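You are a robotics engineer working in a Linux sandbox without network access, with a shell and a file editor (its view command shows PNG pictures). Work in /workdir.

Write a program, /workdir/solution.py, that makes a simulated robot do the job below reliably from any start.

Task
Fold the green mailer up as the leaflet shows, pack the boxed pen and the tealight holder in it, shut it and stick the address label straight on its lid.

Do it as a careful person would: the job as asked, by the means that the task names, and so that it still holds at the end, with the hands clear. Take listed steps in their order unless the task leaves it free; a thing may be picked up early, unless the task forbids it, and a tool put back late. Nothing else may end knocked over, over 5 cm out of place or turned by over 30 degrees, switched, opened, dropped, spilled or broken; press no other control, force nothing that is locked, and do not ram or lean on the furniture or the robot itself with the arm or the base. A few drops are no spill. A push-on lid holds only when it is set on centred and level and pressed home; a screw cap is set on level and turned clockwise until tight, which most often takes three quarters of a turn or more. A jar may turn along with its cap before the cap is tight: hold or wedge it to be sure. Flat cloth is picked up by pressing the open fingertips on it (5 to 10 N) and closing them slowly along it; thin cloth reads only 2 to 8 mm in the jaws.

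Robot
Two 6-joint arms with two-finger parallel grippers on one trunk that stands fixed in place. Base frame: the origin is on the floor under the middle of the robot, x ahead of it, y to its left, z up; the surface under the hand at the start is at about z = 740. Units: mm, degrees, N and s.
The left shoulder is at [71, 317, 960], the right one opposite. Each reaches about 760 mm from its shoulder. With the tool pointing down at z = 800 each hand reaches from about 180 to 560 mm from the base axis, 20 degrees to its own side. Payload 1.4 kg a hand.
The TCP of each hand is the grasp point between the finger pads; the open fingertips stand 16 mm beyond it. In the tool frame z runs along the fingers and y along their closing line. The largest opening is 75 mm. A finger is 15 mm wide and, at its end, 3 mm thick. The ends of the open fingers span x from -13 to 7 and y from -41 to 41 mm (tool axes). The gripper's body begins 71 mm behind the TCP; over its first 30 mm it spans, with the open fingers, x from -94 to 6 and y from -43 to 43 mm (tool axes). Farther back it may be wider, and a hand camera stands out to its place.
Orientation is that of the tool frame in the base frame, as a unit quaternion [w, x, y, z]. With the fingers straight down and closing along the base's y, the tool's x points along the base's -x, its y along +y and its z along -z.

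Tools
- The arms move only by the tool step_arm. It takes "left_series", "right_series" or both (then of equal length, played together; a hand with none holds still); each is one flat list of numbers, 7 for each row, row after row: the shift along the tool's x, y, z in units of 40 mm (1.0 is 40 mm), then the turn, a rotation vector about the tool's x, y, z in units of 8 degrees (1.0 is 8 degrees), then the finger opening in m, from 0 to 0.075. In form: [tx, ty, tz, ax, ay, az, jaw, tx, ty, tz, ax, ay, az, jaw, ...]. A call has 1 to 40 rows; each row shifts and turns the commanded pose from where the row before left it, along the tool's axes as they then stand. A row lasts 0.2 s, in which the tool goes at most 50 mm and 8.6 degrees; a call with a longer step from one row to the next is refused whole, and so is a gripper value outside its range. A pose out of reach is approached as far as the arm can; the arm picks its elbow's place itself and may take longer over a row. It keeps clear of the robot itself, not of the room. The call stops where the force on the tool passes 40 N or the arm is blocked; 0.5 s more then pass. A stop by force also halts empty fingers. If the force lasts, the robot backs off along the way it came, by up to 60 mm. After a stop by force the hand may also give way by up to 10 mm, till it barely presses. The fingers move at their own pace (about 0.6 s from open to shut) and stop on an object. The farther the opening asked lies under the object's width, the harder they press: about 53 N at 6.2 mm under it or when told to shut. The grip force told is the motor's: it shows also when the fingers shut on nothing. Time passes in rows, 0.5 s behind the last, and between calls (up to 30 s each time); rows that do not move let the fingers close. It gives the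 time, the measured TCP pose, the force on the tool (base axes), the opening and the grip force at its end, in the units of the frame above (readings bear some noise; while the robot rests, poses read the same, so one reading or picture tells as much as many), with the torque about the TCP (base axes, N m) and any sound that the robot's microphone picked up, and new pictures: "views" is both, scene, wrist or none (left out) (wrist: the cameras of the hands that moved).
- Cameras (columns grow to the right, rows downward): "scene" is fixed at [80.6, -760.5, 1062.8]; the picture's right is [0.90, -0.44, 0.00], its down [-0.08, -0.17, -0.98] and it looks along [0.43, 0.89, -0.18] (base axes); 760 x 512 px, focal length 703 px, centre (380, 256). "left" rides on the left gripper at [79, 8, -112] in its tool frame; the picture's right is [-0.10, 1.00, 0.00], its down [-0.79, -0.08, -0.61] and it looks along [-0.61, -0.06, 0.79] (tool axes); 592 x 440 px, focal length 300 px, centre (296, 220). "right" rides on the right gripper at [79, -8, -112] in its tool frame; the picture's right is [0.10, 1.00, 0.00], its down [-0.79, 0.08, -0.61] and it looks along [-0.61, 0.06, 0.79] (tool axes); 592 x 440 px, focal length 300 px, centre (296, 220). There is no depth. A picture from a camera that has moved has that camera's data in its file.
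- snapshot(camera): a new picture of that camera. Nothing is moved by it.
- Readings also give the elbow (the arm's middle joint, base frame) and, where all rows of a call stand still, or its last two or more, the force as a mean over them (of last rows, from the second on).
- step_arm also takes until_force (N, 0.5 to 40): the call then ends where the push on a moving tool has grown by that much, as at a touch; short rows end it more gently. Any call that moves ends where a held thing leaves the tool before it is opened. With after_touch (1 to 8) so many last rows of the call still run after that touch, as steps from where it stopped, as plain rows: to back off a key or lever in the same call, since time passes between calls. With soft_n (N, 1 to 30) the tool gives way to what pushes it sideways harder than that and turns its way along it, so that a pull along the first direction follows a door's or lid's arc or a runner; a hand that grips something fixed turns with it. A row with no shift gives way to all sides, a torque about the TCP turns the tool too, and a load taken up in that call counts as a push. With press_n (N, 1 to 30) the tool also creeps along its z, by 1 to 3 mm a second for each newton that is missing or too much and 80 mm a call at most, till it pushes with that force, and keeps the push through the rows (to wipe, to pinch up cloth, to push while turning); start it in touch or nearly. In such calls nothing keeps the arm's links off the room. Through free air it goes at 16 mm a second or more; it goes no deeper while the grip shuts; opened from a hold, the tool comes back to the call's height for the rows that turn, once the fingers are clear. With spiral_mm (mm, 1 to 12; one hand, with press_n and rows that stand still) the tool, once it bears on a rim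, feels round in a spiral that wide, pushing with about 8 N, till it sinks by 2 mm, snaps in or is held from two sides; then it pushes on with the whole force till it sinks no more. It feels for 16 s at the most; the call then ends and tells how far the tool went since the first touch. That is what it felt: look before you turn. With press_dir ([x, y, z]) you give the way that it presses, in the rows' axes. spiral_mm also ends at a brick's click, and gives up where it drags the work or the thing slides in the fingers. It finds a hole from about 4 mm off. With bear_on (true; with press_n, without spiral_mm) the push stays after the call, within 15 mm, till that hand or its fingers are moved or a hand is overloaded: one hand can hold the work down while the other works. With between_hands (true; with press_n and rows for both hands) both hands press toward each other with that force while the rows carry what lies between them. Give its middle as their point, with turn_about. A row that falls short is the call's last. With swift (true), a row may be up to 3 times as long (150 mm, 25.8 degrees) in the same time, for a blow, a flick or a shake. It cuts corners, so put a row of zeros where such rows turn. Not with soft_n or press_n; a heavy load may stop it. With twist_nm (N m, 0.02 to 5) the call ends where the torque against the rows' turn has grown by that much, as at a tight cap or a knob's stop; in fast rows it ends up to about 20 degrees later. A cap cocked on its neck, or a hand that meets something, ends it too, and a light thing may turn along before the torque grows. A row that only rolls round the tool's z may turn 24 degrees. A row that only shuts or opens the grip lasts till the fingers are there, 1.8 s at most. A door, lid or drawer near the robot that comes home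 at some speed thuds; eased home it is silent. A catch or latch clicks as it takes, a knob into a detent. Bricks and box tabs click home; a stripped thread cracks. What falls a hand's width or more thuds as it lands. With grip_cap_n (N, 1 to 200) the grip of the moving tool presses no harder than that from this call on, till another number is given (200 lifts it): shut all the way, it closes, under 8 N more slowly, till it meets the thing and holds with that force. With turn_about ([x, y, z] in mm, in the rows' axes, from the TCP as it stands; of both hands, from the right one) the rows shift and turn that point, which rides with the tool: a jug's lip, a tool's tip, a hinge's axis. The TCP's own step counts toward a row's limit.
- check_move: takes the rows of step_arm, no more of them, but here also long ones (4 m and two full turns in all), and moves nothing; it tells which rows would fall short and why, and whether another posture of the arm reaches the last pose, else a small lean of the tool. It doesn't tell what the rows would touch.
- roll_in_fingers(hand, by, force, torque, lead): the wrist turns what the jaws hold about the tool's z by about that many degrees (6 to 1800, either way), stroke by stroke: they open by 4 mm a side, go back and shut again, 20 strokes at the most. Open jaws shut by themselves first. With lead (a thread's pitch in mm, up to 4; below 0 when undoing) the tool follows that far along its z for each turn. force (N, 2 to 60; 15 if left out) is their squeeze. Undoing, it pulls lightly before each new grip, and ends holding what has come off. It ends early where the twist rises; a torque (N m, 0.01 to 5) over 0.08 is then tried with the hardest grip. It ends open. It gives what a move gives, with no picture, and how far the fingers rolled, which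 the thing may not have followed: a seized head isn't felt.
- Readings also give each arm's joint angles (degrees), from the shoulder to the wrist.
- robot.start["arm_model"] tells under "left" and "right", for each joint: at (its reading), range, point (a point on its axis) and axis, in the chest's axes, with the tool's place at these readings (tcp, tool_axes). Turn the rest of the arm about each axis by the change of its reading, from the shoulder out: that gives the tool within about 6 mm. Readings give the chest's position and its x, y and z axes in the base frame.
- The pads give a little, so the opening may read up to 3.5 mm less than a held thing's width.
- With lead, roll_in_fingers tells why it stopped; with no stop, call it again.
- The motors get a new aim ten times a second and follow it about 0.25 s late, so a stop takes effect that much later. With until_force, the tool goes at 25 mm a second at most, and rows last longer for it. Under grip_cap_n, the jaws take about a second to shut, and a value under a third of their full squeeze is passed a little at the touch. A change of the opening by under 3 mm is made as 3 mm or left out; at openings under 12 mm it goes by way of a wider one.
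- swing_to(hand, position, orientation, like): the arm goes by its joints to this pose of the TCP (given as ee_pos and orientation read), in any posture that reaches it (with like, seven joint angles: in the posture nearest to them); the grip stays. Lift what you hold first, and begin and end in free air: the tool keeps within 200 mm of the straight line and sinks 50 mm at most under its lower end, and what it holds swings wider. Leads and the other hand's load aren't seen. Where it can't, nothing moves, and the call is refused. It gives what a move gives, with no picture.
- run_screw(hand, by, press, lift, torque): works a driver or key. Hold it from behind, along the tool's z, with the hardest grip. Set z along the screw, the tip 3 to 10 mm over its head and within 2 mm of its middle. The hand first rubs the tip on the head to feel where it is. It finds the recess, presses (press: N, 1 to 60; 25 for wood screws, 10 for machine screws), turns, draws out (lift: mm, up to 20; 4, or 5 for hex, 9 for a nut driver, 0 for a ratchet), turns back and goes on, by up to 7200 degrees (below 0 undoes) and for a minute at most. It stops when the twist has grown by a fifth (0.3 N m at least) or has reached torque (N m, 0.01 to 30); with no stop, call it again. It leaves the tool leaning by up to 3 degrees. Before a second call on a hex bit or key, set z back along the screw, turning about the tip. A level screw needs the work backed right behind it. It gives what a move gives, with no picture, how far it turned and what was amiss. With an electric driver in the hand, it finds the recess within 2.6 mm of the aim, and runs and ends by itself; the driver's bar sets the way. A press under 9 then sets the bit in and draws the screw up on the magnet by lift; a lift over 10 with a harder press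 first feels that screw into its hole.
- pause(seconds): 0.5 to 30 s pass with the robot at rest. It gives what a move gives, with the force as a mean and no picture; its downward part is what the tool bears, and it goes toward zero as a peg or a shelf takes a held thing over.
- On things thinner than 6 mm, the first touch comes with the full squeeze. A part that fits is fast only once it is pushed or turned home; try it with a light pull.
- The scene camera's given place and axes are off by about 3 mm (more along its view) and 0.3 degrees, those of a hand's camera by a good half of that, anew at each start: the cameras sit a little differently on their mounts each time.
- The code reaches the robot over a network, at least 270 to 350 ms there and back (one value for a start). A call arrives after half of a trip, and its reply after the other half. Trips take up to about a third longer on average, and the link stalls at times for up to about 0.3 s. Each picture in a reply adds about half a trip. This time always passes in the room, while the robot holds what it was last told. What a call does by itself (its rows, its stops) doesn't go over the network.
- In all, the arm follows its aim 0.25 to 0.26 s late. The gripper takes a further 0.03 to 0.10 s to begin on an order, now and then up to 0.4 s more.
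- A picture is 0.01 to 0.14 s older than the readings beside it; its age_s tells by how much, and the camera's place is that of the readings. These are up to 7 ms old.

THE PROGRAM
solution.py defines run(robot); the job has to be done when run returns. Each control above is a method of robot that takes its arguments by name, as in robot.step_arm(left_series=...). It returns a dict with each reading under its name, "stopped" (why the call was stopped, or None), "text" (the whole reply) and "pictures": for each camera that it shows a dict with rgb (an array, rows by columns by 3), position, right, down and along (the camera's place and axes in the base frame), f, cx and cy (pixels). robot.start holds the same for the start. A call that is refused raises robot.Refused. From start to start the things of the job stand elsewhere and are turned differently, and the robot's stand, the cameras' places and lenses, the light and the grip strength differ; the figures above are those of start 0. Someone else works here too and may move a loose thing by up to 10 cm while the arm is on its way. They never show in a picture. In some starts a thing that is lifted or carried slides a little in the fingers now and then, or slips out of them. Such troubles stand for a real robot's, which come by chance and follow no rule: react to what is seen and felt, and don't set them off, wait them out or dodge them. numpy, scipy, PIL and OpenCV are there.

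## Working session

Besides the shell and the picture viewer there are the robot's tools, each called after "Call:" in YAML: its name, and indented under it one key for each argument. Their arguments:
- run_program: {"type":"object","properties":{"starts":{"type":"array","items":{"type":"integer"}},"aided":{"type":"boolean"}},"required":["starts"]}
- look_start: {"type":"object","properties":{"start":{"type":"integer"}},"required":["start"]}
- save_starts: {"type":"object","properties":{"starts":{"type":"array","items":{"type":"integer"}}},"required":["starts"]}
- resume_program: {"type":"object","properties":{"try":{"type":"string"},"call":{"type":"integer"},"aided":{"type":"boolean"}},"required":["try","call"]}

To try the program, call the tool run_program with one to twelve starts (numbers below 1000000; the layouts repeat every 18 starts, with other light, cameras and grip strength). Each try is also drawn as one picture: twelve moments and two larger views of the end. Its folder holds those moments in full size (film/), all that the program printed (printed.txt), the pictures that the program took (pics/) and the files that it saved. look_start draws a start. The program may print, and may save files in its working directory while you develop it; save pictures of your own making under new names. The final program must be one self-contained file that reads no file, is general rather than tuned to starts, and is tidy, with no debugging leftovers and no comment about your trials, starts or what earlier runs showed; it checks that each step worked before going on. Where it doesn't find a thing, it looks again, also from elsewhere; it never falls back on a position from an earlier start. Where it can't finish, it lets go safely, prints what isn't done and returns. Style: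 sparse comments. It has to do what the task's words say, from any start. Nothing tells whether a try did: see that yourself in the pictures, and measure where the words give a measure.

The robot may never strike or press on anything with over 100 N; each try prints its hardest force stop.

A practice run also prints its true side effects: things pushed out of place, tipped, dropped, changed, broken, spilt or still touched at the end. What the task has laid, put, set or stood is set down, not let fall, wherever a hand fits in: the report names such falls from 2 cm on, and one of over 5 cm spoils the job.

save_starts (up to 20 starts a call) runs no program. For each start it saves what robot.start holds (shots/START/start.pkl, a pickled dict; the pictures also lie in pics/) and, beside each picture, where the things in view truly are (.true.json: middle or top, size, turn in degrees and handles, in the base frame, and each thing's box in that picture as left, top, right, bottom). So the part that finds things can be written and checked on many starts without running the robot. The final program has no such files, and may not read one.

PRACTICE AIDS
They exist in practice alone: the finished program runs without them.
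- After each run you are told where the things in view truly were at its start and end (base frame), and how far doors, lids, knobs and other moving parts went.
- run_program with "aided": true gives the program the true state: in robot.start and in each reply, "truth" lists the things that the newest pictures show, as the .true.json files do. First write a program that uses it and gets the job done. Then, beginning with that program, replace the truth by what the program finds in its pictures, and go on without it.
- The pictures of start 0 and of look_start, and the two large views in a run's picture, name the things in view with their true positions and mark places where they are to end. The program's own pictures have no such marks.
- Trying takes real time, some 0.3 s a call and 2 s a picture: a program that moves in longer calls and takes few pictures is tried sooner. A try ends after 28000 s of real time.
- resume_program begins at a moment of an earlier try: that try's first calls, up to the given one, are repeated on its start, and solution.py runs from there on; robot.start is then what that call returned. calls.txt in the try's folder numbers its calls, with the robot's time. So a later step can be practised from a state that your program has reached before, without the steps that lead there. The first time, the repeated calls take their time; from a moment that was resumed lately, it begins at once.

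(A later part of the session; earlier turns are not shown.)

```bash
cd /workdir && cat src/00_head.py src/10_kin.py src/20_card.py
```

```text
"""Folds the green mailer, packs the pen and the tealight holder, shuts it and labels it."""
import re

import cv2
import numpy as np
from scipy.optimize import least_squares
from scipy.sparse.csgraph import dijkstra
from scipy.spatial.distance import cdist
from scipy.spatial.transform import Rotation

DESK = 740.0
UP = np.array([0.0, 0.0, 1.0])


class Failed(Exception):
    pass


def vec(*a):
    return np.array(a, float)


def unit(v):
    return v / np.linalg.norm(v)


def wrap(a):
    return (a + 180.0) % 360.0 - 180.0


def cosd(a):
    return np.cos(np.radians(a))


def sind(a):
    return np.sin(np.radians(a))


def atan2d(y, x):
    return np.degrees(np.arctan2(y, x))


def rx(a):
    c, s = cosd(a), sind(a)
    return np.array([[1, 0, 0], [0, c, -s], [0, s, c]])


def ry(a):
    c, s = cosd(a), sind(a)
    return np.array([[c, 0, s], [0, 1, 0], [-s, 0, c]])


def rz(a):
    c, s = cosd(a), sind(a)
    return np.array([[c, -s, 0], [s, c, 0], [0, 0, 1]])


def rot(v):
    return cv2.Rodrigues(np.radians(np.asarray(v, float)))[0]


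def rotvec(R):
    w = vec(R[2, 1] - R[1, 2], R[0, 2] - R[2, 0], R[1, 0] - R[0, 1]) / 2
    s, c = np.linalg.norm(w), (np.trace(R) - 1) / 2
    if c < -0.9:
        return np.degrees(Rotation.from_matrix(R).as_rotvec())
    return w * atan2d(s, c) / max(s, 1e-12)


def pose(p=(0, 0, 0), R=np.eye(3)):
    T = np.eye(4)
    T[:3, :3], T[:3, 3] = R, p
    return T


def inv(T):
    return pose(-T[:3, :3].T @ T[:3, 3], T[:3, :3].T)


def apply(T, P):
    return np.asarray(P, float) @ T[:3, :3].T + T[:3, 3]


def shifted(T, d):
    return pose(T[:3, 3] + d, T[:3, :3])


def blend(A, B, s):
    turn = rot(s * rotvec(A[:3, :3].T @ B[:3, :3]))
    return pose(A[:3, 3] + s * (B[:3, 3] - A[:3, 3]), A[:3, :3] @ turn)


def apart(A, B):
    return np.linalg.norm(A[:3, 3] - B[:3, 3]), np.linalg.norm(rotvec(A[:3, :3].T @ B[:3, :3]))


def turn_about(point, turn):
    R = rot(turn)
    return pose(point - R @ np.asarray(point, float), R)


def grid(*axes):
    return np.stack(np.meshgrid(*axes, indexing='ij'), -1).reshape(-1, len(axes)).astype(float)
# ---------------------------------------------------------------- arm geometry

DOWN = np.diag([-1.0, 1.0, -1.0])
SIDE = {'left': 1, 'right': -1}
SHOULDER_Z = 960.0
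UPPER, FORE, FORE_BEND = 264.0, np.hypot(245.0, 60.0), atan2d(60.0, 245.0)
WRIST_TO_TCP = vec(44.0, 0.0, 166.3)
LIMITS = np.array([[-140, 140], [-88, 118], [14, 175], [-88, 88], [-88, 88], [-118, 118]], float)


def arm_base(side):
    return vec(60.0, 300.0 * SIDE[side], SHOULDER_Z)


def chain(side, q):
    """Tool pose, and a point and the axis of each joint."""
    R0 = rz(q[0])
    p0 = arm_base(side)
    p1 = p0 + R0 @ vec(20, 0, 0)
    p2 = p1 + R0 @ ry(q[1]) @ vec(0, 0, UPPER)
    p3 = p2 + R0 @ ry(q[1] + q[2] - 90) @ vec(245, 0, 60)
    R3 = R0 @ ry(q[1] + q[2] + q[3] - 180)
    p4 = p3 + R3 @ vec(0, 0, -74)
    R4 = R3 @ rx(q[4])
    R = R4 @ rz(q[5]) @ DOWN
    axes = np.array([UP, R0[:, 1], R0[:, 1], R0[:, 1], R3[:, 0], R4[:, 2]])
    return pose(p4 + R @ WRIST_TO_TCP, R), np.array([p0, p1, p2, p3, p4, p4]), axes


def solve_arm(side, T):
    """Joint angles for a tool pose, and the least margin (degrees or half millimetres) to any limit."""
    w = T[:3, 3] - T[:3, :3] @ WRIST_TO_TCP - arm_base(side)
    yaw = atan2d(w[1], w[0])
    M = rz(-yaw) @ T[:3, :3] @ DOWN
    pitch, roll, spin = atan2d(M[0, 2], M[2, 2]), -np.degrees(np.arcsin(np.clip(M[1, 2], -1, 1))), atan2d(M[1, 0], M[1, 1])
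    r, h = np.hypot(w[0], w[1]) - 20 + 74 * sind(pitch), w[2] + 74 * cosd(pitch)
    d = np.hypot(r, h)
    bend = np.degrees(np.arccos(np.clip((d * d - UPPER ** 2 - FORE ** 2) / (2 * UPPER * FORE), -1, 1)))
    shoulder = atan2d(r, h) - atan2d(FORE * sind(bend), UPPER + FORE * cosd(bend))
    elbow = bend + FORE_BEND
    q = vec(yaw, shoulder, elbow, pitch + 180 - shoulder - elbow, roll, spin)
    slack = np.minimum(q - LIMITS[:, 0], LIMITS[:, 1] - q)
    slack[2] = min(LIMITS[2, 1] - elbow, (UPPER + FORE - d) / 2)
    return q, slack.min()


# Errors of the readings: joint offsets, give under gravity, tool offset, base offset.
ERROR_SPREAD = vec(2, 2, 2, 3, 2, 2, .001, .1, .15, .5, .6, .1, 4, 4, 4, .5, .5, .5, 9, 9, 6, .7, .7, .7)


def true_pose(side, q, error):
    T, points, axes = chain(side, q)
    masses = ((1, (points[1] + points[2]) / 2, 1.3), (2, (points[2] + points[3]) / 2, 1.0),
              (3, (points[3] + points[4]) / 2, 0.45), (4, points[4], 0.4), (5, apply(T, (-40, 0, -90)), 0.7))
    torque = np.zeros(6)
    for last, centre, mass in masses:
        lever = centre - points[:last + 1]
        torque[:last + 1] += (axes[:last + 1, 1] * lever[:, 0] - axes[:last + 1, 0] * lever[:, 1]) * mass * 0.00981
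    base = pose(arm_base(side))
    mount = base @ pose(error[18:21], rot(error[21:24])) @ inv(base)
    return mount @ chain(side, q + error[:6] + error[6:12] * torque)[0] @ pose(error[12:15], rot(error[15:18]))


def joints_for(side, T, error):
    """The joint readings at which the tool is truly at T, and their margin."""
    aim = T
    for _ in range(3):
        aim = aim @ inv(true_pose(side, solve_arm(side, aim)[0], error)) @ T
    return solve_arm(side, aim)


def read_pose(reply, side):
    w, x, y, z = reply[side + '_orientation']
    return pose(reply[side + '_ee_pos'], Rotation.from_quat([x, y, z, w]).as_matrix())


# ---------------------------------------------------------------- shape of a hand

TIP = vec(0.0, 0.0, 16.5)
# Cuts through a finger: z, its two ends in x, its thickness.
FINGER = np.array([[16, -6, 6, 3], [0, -19, 6, 5], [-13, -31, 6, 7.5], [-35, -55, 6, 17], [-52, -88, 6, 23],
                   [-68, -94, 6, 23]], float)


def finger_points(jaw, sign):
    points = []
    for z in np.arange(16, -70, -7.0):
        back, front, thick = (np.interp(-z, -FINGER[:, 0], FINGER[:, k]) for k in (1, 2, 3))
        for x in np.linspace(back, front, 2 + int((front - back) / 14)):
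            points += [(x, sign * jaw / 2, z), (x, sign * (jaw / 2 + thick), z)]
    return np.array(points)


def rod(a, b, radius):
    return np.c_[np.linspace(a, b, 2 + int(np.linalg.norm(np.subtract(a, b)) / radius * 1.5)),
                 np.full(2 + int(np.linalg.norm(np.subtract(a, b)) / radius * 1.5), radius)]


def hand_parts(jaw):
    """Fingers, body, wrist, boom and camera as rows of balls (x, y, z, radius) in the tool frame."""
    fingers = [finger_points(jaw, sign) for sign in (1, -1)]
    body = grid(np.linspace(-84, -4, 6), np.linspace(-38, 38, 6), [-81, -92])
    return [np.c_[f, np.zeros(len(f))] for f in fingers] + [
        np.c_[body, np.full(len(body), 11.0)], rod((-44, 0, -115), (-44, 0, -175), 34),
        rod((-10, 0, -112), (80, 0, -118), 13), rod((86, -8, -122), (86, 8, -122), 19)]


def arm_parts(side, q, T, jaw):
    """The same in the base frame, and the links."""
    plain, points, _ = chain(side, q)
    wrist, bend = apply(T @ inv(plain), points[[4, 3]])
    parts = [np.c_[apply(T, p[:, :3]), p[:, 3]] for p in hand_parts(jaw)]
    return parts + [rod(wrist, bend, 42), rod(bend, points[2], 42), rod(points[2], points[1], 48)]
# ---------------------------------------------------------------- the blank
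# Mailer frame: u to the right, v to the lid, z up from the desk, origin in the middle of the base.

CARD = 2.6
OUT = {'right': 1, 'left': -1}
OTHER = {'right': 'left', 'left': 'right'}
HALF_U, HALF_V, HEIGHT = 98.3, 59.0, 69.0
EAR_U, WING_U, LID = 94.8, 87.0, 114.5


class Panel:
    """A convex piece of card; the outline's last side is the crease to its parent."""

    def __init__(self, name, parent, outline, cut):
        self.name, self.parent = name, parent
        self.corners = np.c_[np.array(outline, float), np.full(len(outline), CARD / 2)]
        self.middle = self.corners.mean(0)
        sides = np.roll(self.corners, -1, 0) - self.corners
        normals = np.cross(sides, UP) / np.linalg.norm(sides, axis=1)[:, None]
        self.normals = normals * np.sign(((self.corners - self.middle) * normals).sum(1))[:, None]
        self.offsets = (self.normals * self.corners).sum(1)
        self.pivot, self.axis = self.corners[0], np.cross(UP, self.normals[-1])
        rim = []
        for k, side in enumerate(sides):
            length = np.linalg.norm(side)
            count = max(1, int(length / 5))
            rim += [np.r_[self.corners[k] + side * t, self.normals[k], cut[k] == 'c']
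                    for t in (np.arange(count) + 0.5) / count if length > 8 and cut[k] != '-']
        self.rim = np.array(rim)

    def outside(self, P):
        return (P @ self.normals.T - self.offsets).max(-1)


def make_panels():
    def both(half):
        return half + [(-u, v) for u, v in half[::-1]]

    # Sides are c: cut, f: fold, -: of no use to the eye.
    panels = [Panel('base', None, both([(HALF_U, -HALF_V), (HALF_U, HALF_V)]), 'ffff'),
              Panel('front', 'base', both([(EAR_U, -HALF_V), (EAR_U, -128.3), (12, -128.3)]), 'fc-cff'),
              Panel('back', 'base', both([(EAR_U, HALF_V), (EAR_U, 128)]), 'ffff'),
              Panel('lid', 'back', both([(WING_U, 128), (WING_U, 242.5)]), 'ffff'),
              Panel('tuck', 'lid', both([(82, 242.5), (82, 286), (79.4, 296), (72, 303.2), (62, 305.8)]), 'cccccccccf')]
    ear = [(EAR_U, 64), (149.7, 64), (149.7, 111), (124.6, 124.7), (EAR_U, 126)]
    wing = [(WING_U, 130), (92, 131), (110, 138), (131, 157), (146.5, 180), (146.5, 216), (WING_U, 236.7)]
    for side, s in OUT.items():
        def strip(near, near_v, far, far_v):
            return [(s * near, -near_v), (s * far, -far_v), (s * far, far_v), (s * near, near_v)]

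        panels += [Panel(side + ' front ear', 'front', [(s * u, -v) for u, v in ear], 'ccccf'),
                   Panel(side + ' back ear', 'back', [(s * u, v) for u, v in ear], 'ccccf'),
                   Panel(side + ' outer', 'base', strip(HALF_U, 60.6, 167.4, 60.6), 'cfcf'),
                   Panel(side + ' top', side + ' outer', strip(167.4, 56.6, 174, 56.6), '-f-f'),
                   Panel(side + ' inner', side + ' top', strip(174, 56.4, 241.3, 53.4), 'cccf'),
                   Panel(side + ' wing', 'lid', [(s * u, v) for u, v in wing], '-cccccf')]
    return panels


PANELS = make_panels()
INDEX = {p.name: k for k, p in enumerate(PANELS)}
FOLDS = [p.name for p in PANELS[1:]]
CARRIES = np.eye(len(PANELS))
for _k, _panel in enumerate(PANELS[1:], 1):
    CARRIES[_k] += CARRIES[INDEX[_panel.parent]]


def mailer_frame(place):
    return pose((place[0], place[1], DESK), rz(place[2]))


def panel_frames(M, angles):
    frames = [M]
    for panel, angle in zip(PANELS[1:], angles):
        frames.append(frames[INDEX[panel.parent]] @ turn_about(panel.pivot, panel.axis * angle))
    return frames


def card_distance(frames, balls):
    """Distance of each ball from each panel."""
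    rows = []
    for panel, T in zip(PANELS, frames):
        P = apply(inv(T), balls[:, :3])
        rows.append(np.hypot(np.maximum(panel.outside(P), 0), P[:, 2] - CARD / 2) - CARD / 2 - balls[:, 3])
    return np.array(rows)


def card_hit(frames, eye, P):
    """For rays from the eye through the points P: how far along (1 is at P) they first meet card."""
    first = np.full(len(P), np.inf)
    for panel, T in zip(PANELS, frames):
        e, Q = apply(inv(T), eye), apply(inv(T), P)
        face = CARD if e[2] > CARD / 2 else 0.0
        t = (face - e[2]) / np.where(np.abs(Q[:, 2] - e[2]) < 1e-6, 1e-6, Q[:, 2] - e[2])
        hit = (t > 0) & (panel.outside(e + (Q - e) * t[:, None]) < 0)
        first[hit] = np.minimum(first[hit], t[hit])
    return first
```

```bash
cd /workdir && cat src/40_rig.py src/45_fold.py src/50_job.py
```

```text
# ---------------------------------------------------------------- moving the arms

LAG = vec(0.15, 0.34, 0.25, 0.22, 0.2, 0.2)
STIFFNESS = vec(80, 80, 80, 30, 25, 25)
PLINTH = vec(-90, -520, 780), vec(172, 520, 872)


def tip_at(point, R, tip=TIP):
    return pose(np.asarray(point, float) - R @ tip, R)


class Arm:
    def __init__(self, side, reply):
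        self.side, self.jaw = side, 75.0
        self.reset(reply)

    def reset(self, reply):
        self.command = read_pose(reply, self.side)
        self.joints = solve_arm(self.side, self.command)[0]
        self.lean, self.trim, self.push, self.rests = np.zeros(6), np.zeros(6), np.zeros(3), 1

    def rested(self, reply):
        """Where the free hand comes to rest tells what pose the robot is really aiming at."""
        self.rests += 1
        expected = chain(self.side, self.joints + self.trim)[0]
        nearer = blend(expected, read_pose(reply, self.side), max(0.12, 1 / self.rests))
        self.command = nearer @ inv(expected) @ self.command

    def lead_in(self, steps):
        joints, jaw, push = steps[0]
        return [(self.joints + s * (joints - self.joints), jaw, s * push) for s in (0.25, 0.5, 0.75)] + steps

    def row(self, joints, jaw, push):
        """Rows that take the joints there, allowing for their friction and for a push on something."""
        self.lean = np.clip(self.lean + (joints - self.joints) / 0.15, -1, 1)
        self.trim *= np.exp(-np.abs(joints - self.joints) / 10)
        self.joints, self.jaw, self.push = joints, jaw, push
        T, points, axes = chain(self.side, joints)
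        torque = np.cross(axes, apply(T, TIP) - points) @ push / 1000
        goal = chain(self.side, joints + self.lean * LAG + self.trim + np.degrees(torque / STIFFNESS))[0]
        step, self.command = inv(self.command) @ goal, goal
        return list(step[:3, 3] / 40) + list(rotvec(step[:3, :3]) / 8) + [np.clip(jaw, 0, 75) / 1000]


class Rig:
    """The robot, moved by true poses."""

    def __init__(self, robot):
        self.robot, self.reply = robot, robot.start
        self.arms = {side: Arm(side, self.reply) for side in SIDE}
        self.track, self.holder = Tracker(), None
        self.blocks = [(pose((PLINTH[0] + PLINTH[1]) / 2), (PLINTH[1] - PLINTH[0]) / 2)]

    def read_joints(self, side):
        return solve_arm(side, read_pose(self.reply, side))[0]

    def tool(self, side):
        return true_pose(side, self.read_joints(side), self.track.error(side))

    def aim(self, side):
        return true_pose(side, self.arms[side].joints, self.track.error(side))

    def gap(self, side):
        return self.reply[side + '_finger_gap']

    def parts(self, side):
        return arm_parts(side, self.read_joints(side), self.tool(side), self.gap(side))

    def views(self):
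        views = [View(name, picture) for name, picture in self.reply.get('pictures', {}).items()]
        for view in views:
            if view.name != 'scene':
                view.joints = self.read_joints(view.name)
                self.track.mount.setdefault(view.name, inv(read_pose(self.reply, view.name)) @ view.given)
            view.T = self.track.camera(view)
            for side in SIDE:
                view.hide(self.parts(side)[:3] if side == view.name else self.parts(side))
        return views

    def play(self, steps, watch=False, **options):
        """Plays lists of (joints, jaw, push), one for each arm that moves; tells whether all of it ran."""
        count, views = max(len(s) for s in steps.values()), options.pop('views', None)
        steps = {side: s + s[-1:] * (count - len(s)) for side, s in steps.items()}
        if self.holder and self.holder not in steps:
            arm = self.arms[self.holder]
            steps[self.holder] = [(arm.joints, arm.jaw, np.r_[-0.6 * push[:2], arm.push[2]])
                                  for _, _, push in steps[OTHER[self.holder]]]
        while count:
            series = {side + '_series': [float(n) for step in s[:40] for n in self.arms[side].row(*step)]
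                      for side, s in steps.items()}
            if views and count <= 40:
                series['views'] = views
            self.reply = self.robot.step_arm(**series, **options)
            if self.reply['stopped'] or 'short' in self.reply['text']:
                for side in steps:
                    self.arms[side].reset(self.reply)
                slip = re.search(r'row (\d+).*held thing left', self.reply['text'])
                if watch or not slip:
                    return False
                steps = {side: self.arms[side].lead_in(s[int(slip[1]) - 1:]) for side, s in steps.items()}
            else:
                steps = {side: s[40:] for side, s in steps.items()}
            count = max(len(s) for s in steps.values())
        return True

    def line(self, side, poses, jaw=None, push=None, speed=12.0, turn=5.0, tip=TIP):
        """Steps along straight lines through true poses, each with its jaw opening and its push."""
        arm, error, offset = self.arms[side], self.track.error(side), pose(tip)
        jaws = np.broadcast_to(arm.jaw if jaw is None else jaw, len(poses))
        pushes = np.broadcast_to(arm.push if push is None else push, (len(poses), 3))
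        last, steps = (self.aim(side) @ offset, arm.jaw, arm.push), []
        for goal in zip([T @ offset for T in poses], jaws, pushes):
            distance, angle = apart(last[0], goal[0])
            count = int(np.ceil(max(distance / speed, angle / turn, abs(goal[1] - last[1]) / 15,
                                    np.linalg.norm(goal[2] - last[2]) / 5, 1)))
            for s in np.arange(1, count + 1) / count:
                joints, margin = joints_for(side, blend(last[0], goal[0], s) @ inv(offset), error)
                if margin < 0.5:
                    raise Failed(f'the {side} arm does not reach there')
                steps.append((joints, last[1] + s * (goal[1] - last[1]), last[2] + s * (goal[2] - last[2])))
            last = goal
        return steps

    def move(self, side, poses, jaw=None, push=None, speed=12.0, turn=5.0, tip=TIP, **options):
        return self.play({side: self.line(side, poses, jaw, push, speed, turn, tip)}, **options)

    def settle(self, side, within=1.0):
        """Takes up what friction has left between the aim and the free hand."""
        arm = self.arms[side]
        for _ in range(3):
            if np.linalg.norm(apply(self.tool(side), TIP) - apply(self.aim(side), TIP)) < within:
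                return
            arm.trim += np.clip(arm.joints - self.read_joints(side), -1.5, 1.5) * 0.8
            self.play({side: [(arm.joints, arm.jaw, arm.push)]})

    def room(self, side, joints, jaw, frames, others):
        """The least distance of an arm in this posture from everything known."""
        balls = np.vstack(arm_parts(side, joints, true_pose(side, joints, self.track.error(side)), jaw)[:-1])
        P, radius = balls[:, :3], balls[:, 3]
        least = min((P[:, 2] - radius).min() - DESK, card_distance(frames, balls).min(),
                    (cdist(P, others[:, :3]) - radius[:, None] - others[:, 3]).min() - 8)
        for T, half in self.blocks:
            beyond = np.maximum(np.abs(apply(inv(T), P)) - half, 0)
            least = min(least, (np.linalg.norm(beyond, axis=1) - radius).min())
        return least

    def route(self, side, goal, jaw):
        """Postures that take an arm to the goal through free air."""
        error, frames, others = self.track.error(side), self.track.frames(), np.vstack(self.parts(OTHER[side]))
        first, (last, margin) = self.arms[side].joints, joints_for(side, goal, error)
        if margin < 0.5:
            raise Failed(f'the {side} arm does not reach there')
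        ends = [self.room(side, q, w, frames, others) for q, w in ((first, self.arms[side].jaw), (last, jaw))]
        spots = [apply(chain(side, q)[0], TIP) for q in (first, last)]

        def spare(a, b):
            distance, angle = apart(chain(side, a)[0], chain(side, b)[0])
            least = 0.0
            for q in np.linspace(a, b, 3 + int(max(distance / 22, angle / 9)))[1:-1]:
                here = apply(chain(side, q)[0], TIP)
                need = min(15.0, *(room - 2 + 0.1 * np.linalg.norm(here - spot) for room, spot in zip(ends, spots)))
                least = min(least, self.room(side, q, jaw, frames, others) - need)
                if least < -25:
                    break
            return least

        def retreats(T):
            away = arm_base(side) - T[:3, 3]
            poses = [shifted(T, UP * 60), T @ pose((0, 0, -70)), shifted(T, UP * 130), T @ pose((0, 0, -140)),
                     shifted(T, vec(0, SIDE[side] * 90, 90)), shifted(T, unit(away) * 90 + UP * 70)]
            return [q for q, margin in (joints_for(side, P, error) for P in poses) if margin > 1]

        nodes = [first, last, solve_arm(side, PARK[side])[0]] + retreats(self.aim(side)) + retreats(goal)
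        weights, known = vec(6, 5, 4, 2, 2, 1), {}
        cost = np.array([[20 + np.linalg.norm((a - b) * weights) for b in nodes] for a in nodes])
        while True:
            before, path = dijkstra(cost, indices=0, return_predecessors=True)[1], [1]
            while path[0] != 0:
                path.insert(0, before[path[0]])
            fresh = [leg for leg in zip(path[:-1], path[1:]) if leg not in known]
            if not fresh:
                return [nodes[k] for k in path]
            for i, k in fresh:
                known[i, k] = known[k, i] = spare(nodes[i], nodes[k])
                cost[i, k] = cost[k, i] = cost[i, k] + (known[i, k] < 0) * (3000 - 500 * known[i, k])

    def way(self, side, goal, jaw=None, pace=1.0):
        jaw = self.arms[side].jaw if jaw is None else jaw
        postures, steps = self.route(side, goal, jaw), []
        for a, b in zip(postures[:-1], postures[1:]):
            poses = [chain(side, q)[0] for q in np.linspace(a, b, 9)]
            distance, angle = 8 * np.max([apart(A, B) for A, B in zip(poses[:-1], poses[1:])], axis=0)
            count = int(np.ceil(max(distance / 40, angle / 7, 0.01) / pace))
            steps += [(q, jaw, np.zeros(3)) for q in np.linspace(a, b, count + 1)[1:]]
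        return steps

    def travel(self, side, goal, jaw=None, pace=1.0, **options):
        steps = self.way(side, goal, jaw, pace)
        if not self.play({side: steps + steps[-1:]}, **options):
            raise Failed(f'the {side} arm was stopped on its way')
        self.arms[side].rested(self.reply)

    def park(self, *sides):
        for side in sides:
            self.travel(side, PARK[side])


PARK = {side: pose((300, 340 * SIDE[side], 950), rz(-20 * SIDE[side]) @ ry(-10) @ DOWN) for side in SIDE}


class Hand:
    """A hand led in the mailer's frame as the right one would be; the left one does the mirror image."""

    def __init__(self, rig, side, M=None):
        self.rig, self.side, self.M = rig, side, rig.track.M if M is None else M
        self.flip, self.tip = vec(OUT[side], 1, 1), TIP

    def finger(self, x, y):
        self.tip = TIP + vec(x, y * OUT[self.side], 0)
        return self

    def put(self, point, R):
        return self.M @ tip_at(self.flip * point, self.flip[:, None] * R * vec(1, OUT[self.side], 1), self.tip)

    def at(self, point, camera, out=0.0, back=0.0):
        """The tip at a point; the camera sticks out toward an angle, and the tool leans outward and back."""
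        return self.put(point, rot((-back, out, 0)) @ rz(camera) @ rx(180))

    def force(self, push):
        return None if push is None else (self.flip * np.asarray(push, float)) @ self.M[:3, :3].T

    def travel(self, T, jaw=None, **options):
        self.rig.travel(self.side, T, jaw, **options)

    def steps(self, poses, jaw=None, push=None, speed=12.0, turn=5.0):
        return self.rig.line(self.side, poses, jaw, self.force(push), speed, turn, self.tip)

    def move(self, poses, jaw=None, push=None, speed=12.0, turn=5.0, **options):
        if not self.rig.play({self.side: self.steps(poses, jaw, push, speed, turn)}, **options):
            raise Failed(f'the {self.side} arm was stopped')
# ---------------------------------------------------------------- bending a crease

SPRING = 0.06
GIVE = 0.5


def set_after(angle):
    """Where a crease comes to rest after it was bent so far."""
    return max(0.0, 0.6 * (angle - 15))


def bend_for(rest):
    return 15 + rest / 0.6


class Crease:
    """Places round the crease of a panel, in a hand's frame."""

    def __init__(self, hand, name, **folds):
        track, panel = hand.rig.track, PANELS[INDEX[name]]
        angles = [folds.get(fold, track.angle(fold)) for fold in FOLDS]
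        F = panel_frames(np.eye(4), angles)[INDEX[panel.parent]]
        self.origin = hand.flip * apply(F, (panel.corners[0] + panel.corners[-1]) / 2)
        self.flat, self.up = hand.flip * (F[:3, :3] @ -panel.normals[-1]), hand.flip * F[:3, 2]
        self.along = np.cross(self.flat, self.up)
        self.along *= np.sign(self.along[np.abs(self.along).argmax()])
        self.length, self.rest = np.linalg.norm(panel.corners[0] - panel.corners[-1]), max(0.0, track.angle(name))

    def radial(self, a):
        return cosd(a) * self.flat + sind(a) * self.up

    def normal(self, a):
        return self.radial(a + 90)

    def point(self, a, radius, along=0.0, behind=0.0):
        return self.origin + radius * self.radial(a) + along * self.along - behind * self.normal(a)

    def force(self, a, radius):
        return SPRING * self.length * max(0.0, a - max(self.rest, set_after(a))) / radius


def sweep(hand, stroke, angles, chunk=2, extra=0.0, most=8.0, report=None):
    """Plays stroke(angle) = (pose, jaw, push, way) and adds to the push along the way till the tip keeps up."""
    rig = hand.rig
    for first in range(0, len(angles), chunk):
        poses, jaws, pushes, ways = zip(*[stroke(a) for a in angles[first:first + chunk]])
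        hand.move(poses, jaws, [push + extra * way for push, way in zip(pushes, ways)], speed=8)
        lag = (apply(rig.aim(hand.side), hand.tip) - apply(rig.tool(hand.side), hand.tip)) @ hand.force(ways[-1])
        if report:
            report(angles[first:first + chunk][-1], pushes[-1] @ ways[-1] + extra, lag)
        extra = np.clip(extra + 0.25 * lag, -most, most)
    return extra


def ramp(x, table):
    """The row for x in a table whose first column rises."""
    table = np.array(table, float)
    return [np.interp(x, table[:, 0], column) for column in table.T[1:]]
# ---------------------------------------------------------------- finding the way round

SURVEY = ((0, 0, 0), (-25, 20, -85), (-20, -25, 85), (10, 25, 50), (-40, 0, 0), (5, -30, -50), (-30, 0, 60), (-30, 0, -60))


def look(rig, *cameras):
    """Takes pictures and brings the mailer's place and folds up to date."""
    views = []
    for camera in cameras:
        rig.reply = {**rig.reply, **rig.robot.snapshot(camera=camera)}
        views += rig.views()
    return [view for view in views if rig.track.fit(view)]


def find_blank(rig):
    """Finds the flat blank, and learns from it where hands and cameras truly are."""
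    track, views = rig.track, rig.views()
    track.x[PLACE] = 390, 0, -80
    track.search([view for view in views if view.name == 'scene'], 240, 100)
    for view in views:
        track.fit(view)
    rig.park('right', 'left')
    for side in SIDE:
        taken, others = 0, np.vstack(rig.parts(OTHER[side]))
        for pitch, roll, spin in SURVEY:
            spot = apply(track.M, (-30 * SIDE[side], 20, 0))
            way = spot - arm_base(side)
            R = rz(atan2d(way[1], way[0])) @ ry(pitch) @ rx(roll) @ rz(spin) @ DOWN
            T = tip_at(spot - 115 * R[:, 2], R)
            joints, margin = joints_for(side, T, track.error(side))
            if taken == 6 or margin < 4 or rig.room(side, joints, 75, track.frames(), others) < 30:
                continue
            rig.travel(side, T, views='wrist')
            view = rig.views()[0]
            if not taken:
                track.mount[side], _ = camera_mount(view, track.mount[side], rig.gap(side))
            taken += track.fit(view)
        rig.park(side)
```

```bash
cd /workdir && cat exp/dev.py exp/e2.py
```

```text
import pickle,os,time,traceback
np.set_printoptions(precision=1,suppress=True,linewidth=220)
SHORT={'front wall':'front','back wall':'back','right outer wall':'right outer','left outer wall':'left outer','right wall top':'right top','left wall top':'left top','right inner wall':'right inner','left inner wall':'left inner','tuck flap':'tuck','left lid wing':'left wing','right lid wing':'right wing'}
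ABBR=lambda n:n if ' ' not in n else ''.join(w[0] for w in n.split()).capitalize()
class Spy:
    def __init__(s,robot): s._r=robot;s.start=robot.start;s.n=0;s.ang={};s.things={};s.note(robot.start);s.log=[]
    def note(s,r):
        s.last=r
        for t in r.get('truth',[]):
            s.things[t['name']]=t
            if t['name'].startswith('green mailer ') and 'now' in t: s.ang[SHORT.get(t['name'][13:],t['name'][13:])]=t['now']
    def __getattr__(s,name):
        f=getattr(s._r,name)
        if name=='Refused': return f
        def call(**k):
            r=f(**k);s.n+=1;s.note(r)
            extra=[l for l in r['text'].split('\n') if not any(w in l for w in ('_ee_pos','_orientation','_wrist_','_finger_gap','_grasp_force','_joint angles','_elbow','mean force','chest','joints allow','picture')) and not l.startswith('t:') and l.strip()]
            if r.get('stopped'): print('   !',s.n,r['stopped'][:70],'FL',r['left_wrist_force'],'FR',r['right_wrist_force'])
            elif extra and extra!=['taken']: print('   !',s.n,*extra)
            return r
        return call
def key(r): return '/workdir/tmp/state/%s_%s_%s.pkl'%(r['t'],r['left_ee_pos'],r['right_ee_pos'])
def nearest(r):
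    import glob
    F=glob.glob('/workdir/tmp/state/*.pkl');me=np.r_[r['t']*5,r['left_ee_pos'],r['right_ee_pos']]
    def d(f):
        a,b,c=os.path.basename(f)[:-4].split('_');return np.linalg.norm(np.r_[float(a)*5,eval(b),eval(c)]-me)
    f=min(F,key=d);print('resume',os.path.basename(f)[:8],'off %.1f'%d(f));return f
def say(rig,tag,side=None,tip=TIP):
    s=rig.robot;m=s.things.get('green mailer');Mi=inv(rig.track.M);o=[]
    for h in ([side] if side else []):
        o+=['aim',apply(Mi@rig.aim(h),tip),'got',apply(Mi@rig.tool(h),tip),'F',Mi[:3,:3]@rig.reply[h+'_wrist_force'],'gap',rig.gap(h)]
    if m: o+=['dM',true_place(rig)-rig.track.place,*(['tilt',m['tilt'],'z',m['centre'][2]] if m['tilt'] or m['centre'][2]>742 else [])]
    print(s.n,tag,*o,' '.join('%s=%d'%(ABBR(k),v) for k,v in s.ang.items() if abs(v)>=2))
def true_place(rig):
    m=rig.robot.things['green mailer'];return vec(*m['centre'][:2],m['yaw'])+getattr(rig,'gauge',0)
def cheat(rig):
    rig.track.x[PLACE]=true_place(rig)
    for k,v in rig.robot.ang.items(): rig.track.expect(k,v,2)
def est(rig):
    print('    est-true',rig.track.place-true_place(rig),' '.join('%s=%.0f/%d(%.0f)'%(ABBR(k),rig.track.angle(k),v,rig.track.doubt(k)) for k,v in rig.robot.ang.items() if abs(rig.track.angle(k)-v)>=2.5))
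_fit=Tracker.fit
def fit_logged(self,view,*a,**k):
    rec=dict(x=self.x.copy(),P=self.P.copy(),mount=dict(self.mount),n=SPY.n,name=view.name,ang=dict(SPY.ang),m=SPY.things.get('green mailer'),reply={k:v for k,v in SPY.last.items() if k!='truth'},gauge=getattr(RIG,'gauge',0))
    ok=_fit(self,view,*a,**k)
    pickle.dump(rec,open('fits.pkl','ab'))
    if not ok or view.surprise>40 or view.share<.55: print('   fit',SPY.n,view.name,ok,'share %.2f of %d surprise %.0f'%(view.share,len(view.good),view.surprise))
    return ok
Tracker.fit=fit_logged
def stages(robot,steps,stop=None):
    global SPY,RIG
    spy=SPY=Spy(robot);rig=RIG=Rig(spy);done=[]
    if robot.start['t']>0:
        d=pickle.load(open(nearest(robot.start),'rb'));done=d['done'];rig.__dict__.update(d['rig']);spy.n=d['n'];spy.ang={**d['ang'],**spy.ang};spy.things={**d['things'],**spy.things}
        rig.track=Tracker();rig.track.__dict__.update(d['track'])
        for h in SIDE: a=Arm(h,robot.start);a.__dict__.update(d['arms'][h]);rig.arms[h]=a
    def save(name):
        done.append(name)
        pickle.dump(dict(done=done,rig={k:v for k,v in rig.__dict__.items() if k not in('robot','reply','track','arms')},track=rig.track.__dict__,arms={h:a.__dict__ for h,a in rig.arms.items()},n=spy.n,ang=spy.ang,things=spy.things),open(key(rig.reply),'wb'))
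        print('== %s done: call %d t %.0f'%(name,spy.n,rig.reply['t']))
    try:
        for name,f in steps:
            if name in done: continue
            f(rig)
            if name=='find' and 'green mailer' in spy.things: rig.gauge=rig.track.place-true_place(rig);rig.gauge[2]=0;print('gauge',rig.gauge)
            save(name)
            if name==stop: break
    except Exception: print(traceback.format_exc()[-900:])
def snap(rig,*c):
    for x in c: rig.reply={**rig.reply,**rig.robot.snapshot(camera=x)}

def tell(h,tag): say(h.rig,tag,h.side,h.tip)
def clear(rig,side,tag=''):
    """least distances of the arm as it stands from each panel (true angles)"""
    ang=[rig.robot.ang.get(n,0) for n in FOLDS];F=panel_frames(mailer_frame(true_place(rig)),ang)
    o=[]
    for name,p in zip(('f+','f-','body','wrist','boom','cam'),rig.parts(side)):
        d=card_distance(F,p).min(1);o+=['%s:%s=%.0f'%(name,ABBR(PANELS[k].name),d[k]) for k in np.argsort(d)[:3] if d[k]<4]
    print('     near',tag,*o)
def press(h,point,stance,force):
    h.travel(h.at((*point,35),*stance),jaw=0)
    h.move([h.at((*point,8),*stance),h.at((*point,4),*stance),h.at((*point,4),*stance)],push=[(0,0,0),(0,0,0),(0,0,-force)],speed=7);h.rig.holder=h.side
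def rise(rig,side,by=35):
    rig.holder=None
    T=rig.aim(side);rig.move(side,[T,shifted(T,UP*by)],push=(0,0,0))
def refit(rig,shift=2,turn=1):
    rig.track.loosen(shift,turn)
    for x in rig.views(): rig.track.fit(x)
    est(rig)
def both(rig,make,**options):
    if not rig.play({side:make(side) for side in SIDE},**options): raise Failed('stopped')
def pry(rig,side,v,hold,back=-4,lean=9,co=.3,N=7,top=50,jaw=50,cam=-104):
    name=side+(' back ear' if v>0 else ' front ear')
    press(Hand(rig,OTHER[side]),(55,v),hold,14)
    mk=lambda:Hand(rig,side).finger(5,-jaw/2);w=mk();S=(cam,lean,back)
    w.travel(w.at((165,v,30),*S),jaw=jaw,views='both');refit(rig)
    for attempt in range(4):
        w=mk();A=np.arange(0,top+1,5)
        w.move([w.at((158,v,6),*S),w.at((158,v,0),*S),w.at((158,v,0),*S),w.at((148,v,0),*S),w.at((148,v,0),*S)],push=[(0,0,0),(0,0,-3),(0,0,-4),(-N+2,0,-3.5),(-N-1,0,-2.5)],speed=5);tell(w,'pushed')
        w.move([w.at((EAR_U+53*cosd(a),v,1+53*sind(a)),cam,lean-co*a,back) for a in A],push=[(-N*cosd(a),0,-N*sind(a)) for a in A]);tell(w,'top')
        w.move([w.at((EAR_U+r*cosd(top),v,1+r*sind(top)),cam,lean-co*top,back) for r in (54,62)]+[w.at((165,v,30),*S)],push=(0,0,0),views='both')
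        rig.track.expect(name,8,8);refit(rig);tell(w,'off')
        if rig.robot.ang.get(name,9)>6: break
    rise(rig,OTHER[side])
def natural(side,point,lean,spin):
    way=point-arm_base(side)
    return tip_at(point,rz(atan2d(way[1],way[0]))@ry(-lean)@rz(spin*SIDE[side])@DOWN)
def drag(rig,goal,spots=((130,0),(130,0))):
    for attempt in range(3):
        start=rig.track.place.copy();miss=np.subtract(goal,start)
        if np.hypot(*miss[:2])<10 and abs(miss[2])<3: break
        def at(side,s,z):
            u,v=spots[side=='right'];return natural(side,apply(mailer_frame(start+s*miss),(OUT[side]*u,v,z)),20,-40)
        for side in SIDE: rig.travel(side,at(side,0,35),jaw=0)
        def path(side):
            way=unit(at(side,1,0)[:3,3]-at(side,0,0)[:3,3])
            return rig.line(side,[at(side,0,8),at(side,0,4),at(side,0,4)]+[at(side,s,4) for s in np.linspace(0,1,7)[1:]]+[at(side,1,4),at(side,1,4),at(side,1,40)],push=[(0,0,0),(0,0,0),(0,0,-6)]+[way*2.5-UP*6]*7+[(0,0,0)]*2,speed=10)
        steps={side:path(side) for side in SIDE};n=max(map(len,steps.values()))
        steps={side:[s[int(round(k))] for k in np.linspace(0,len(s)-1,n)] for side,s in steps.items()}
        rig.play(steps,views='both')
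        rig.track.x[PLACE]=goal;refit(rig,10,4);print('dragged to',rig.track.place)
def square(rig): drag(rig,(345,-10,-90))
def lift(rig):
    pry(rig,'right',86,(-90,20,-15),back=-4)
def hold(rig):
    h=Hand(rig,'left');press(h,(0,28),(-20,15,-35),16);tell(h,'hold')
def slant(way,lean): return way-90,lean*cosd(way),lean*sind(way)
def rolled(w,T,a):
    return tip_at(apply(T,w.tip),w.M[:3,:3]@rx(a)@w.M[:3,:3].T@T[:3,:3],w.tip)
def rep(w):
    def f(a,F,lag):
        s=w.rig.robot;Mi=inv(w.rig.track.M)
        print('  %d a=%d F=%.1f lag=%.1f'%(s.n,a,F,lag),'got',apply(Mi@w.rig.tool(w.side),w.tip),'dM',true_place(w.rig)-w.rig.track.place,' '.join('%s=%d'%(ABBR(k),v) for k,v in s.ang.items() if abs(v)>=2))
    return f
def beside(a,out,up,twist): return rx(a)@ry(out)@rz(up)@rx(twist)@np.array([[0,0,-1],[1,0,0],[0,-1,0.]])
def fork(rig):
    cheat(rig);rig.holder='left'
    w=Hand(rig,'right').finger(0,-37.5);r=50;c=Crease(w,'back')
    R=lambda a:beside(a,*ramp(a,[(0,-28,-15,180),(30,-26,-5,168),(60,-25,8,155),(90,-22,18,145)]))
    at=lambda u,z:w.put((u,HALF_V+r,z),R(0))
    w.travel(at(170,25),jaw=75)
    w.move([at(158,7)],speed=8);rig.settle('right')
    w.move([at(110,7),at(97,5),at(94,4)],push=[(0,0,0),(-1,0,0),(-2,0,0)],speed=8);tell(w,'at crease')
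    def stroke(a):
        F=c.force(a,r)
        return w.put(c.point(a,r,94,a/20-1-GIVE*F),R(a)),75,min(2*F,9)*c.normal(a)+vec(-2,0,0),c.normal(a)
    sweep(w,stroke,np.arange(8,89,10),1,report=rep(w));clear(rig,'right')
    snap(rig,'scene');c.rest=42
    A=(75,62,50)
    w.move([stroke(a)[0] for a in A]+[w.put(c.point(36,r,u,6),R(36)) for u in (100,175)],push=[stroke(a)[2] for a in A]+[(0,0,0)]*2,views='both');tell(w,'released')
def hold2(rig):
    rise(rig,'left');h=Hand(rig,'left');press(h,(-55,-50),(0,40,-15),20);tell(h,'hold')
def over(rig):
    cheat(rig)
    w=Hand(rig,'right');r=54;c=Crease(w,'back');a0=c.rest-2
    T=[(40,-28,30,40,75,.3),(60,-10,30,20,50,.4),(75,5,30,12,22,.4),(90,15,30,10,14,.4),(115,27,24,5,14,1),(130,32,18,0,14,.8),(155,38,14,0,14,.3)]
    def stroke(a,u=88,gap=0):
        out,up,twist,jaw,down=ramp(a,T);F=c.force(a,r)
        return w.finger(0,jaw/2).put(c.point(a,r,u,1.5+6*sind(twist)-GIVE*F+gap),beside(a,out,up,twist)),jaw,F*(.8*c.normal(a)-down*c.radial(a)),c.normal(a)
    w.travel(stroke(a0,175)[0],jaw=75)
    w.move([stroke(a0)[0]],push=(-1,0,0),speed=8,views='both');tell(w,'in');clear(rig,'right')
    extra=sweep(w,stroke,np.linspace(c.rest+10,120,8),1,report=rep(w));clear(rig,'right');clear(rig,'left');snap(rig,'scene')
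    if rig.robot.ang['back']<108 and not getattr(rig,'dry',0): raise Failed('stuck')
    h=Hand(rig,'left');H=(0,40,-15);rig.holder=None
    h.move([h.at((-55,-50,4),*H),h.at((-45,-55,15),*H),h.at((100,-65,40),*H),h.at((200,-65,90),*H)],push=(0,0,0),speed=25);tell(w,'left gone')
    sweep(w,stroke,np.arange(128,157,9),1,extra,report=rep(w));clear(rig,'right');snap(rig,'scene')
    A=(140,125,110,95,85);c.rest=82
    w.move([stroke(a)[0] for a in A]+[stroke(80,175)[0]],push=[stroke(a)[2] for a in A]+[(0,0,0)],views='both');tell(w,'released')
STEPS=[('find',find_blank),('square',square),('lift',lift),('hold',hold),('fork',fork),('hold2',hold2),('over',over)]
DRY_ANGLES={'back':42}
def run(robot): stages(robot,STEPS)
```

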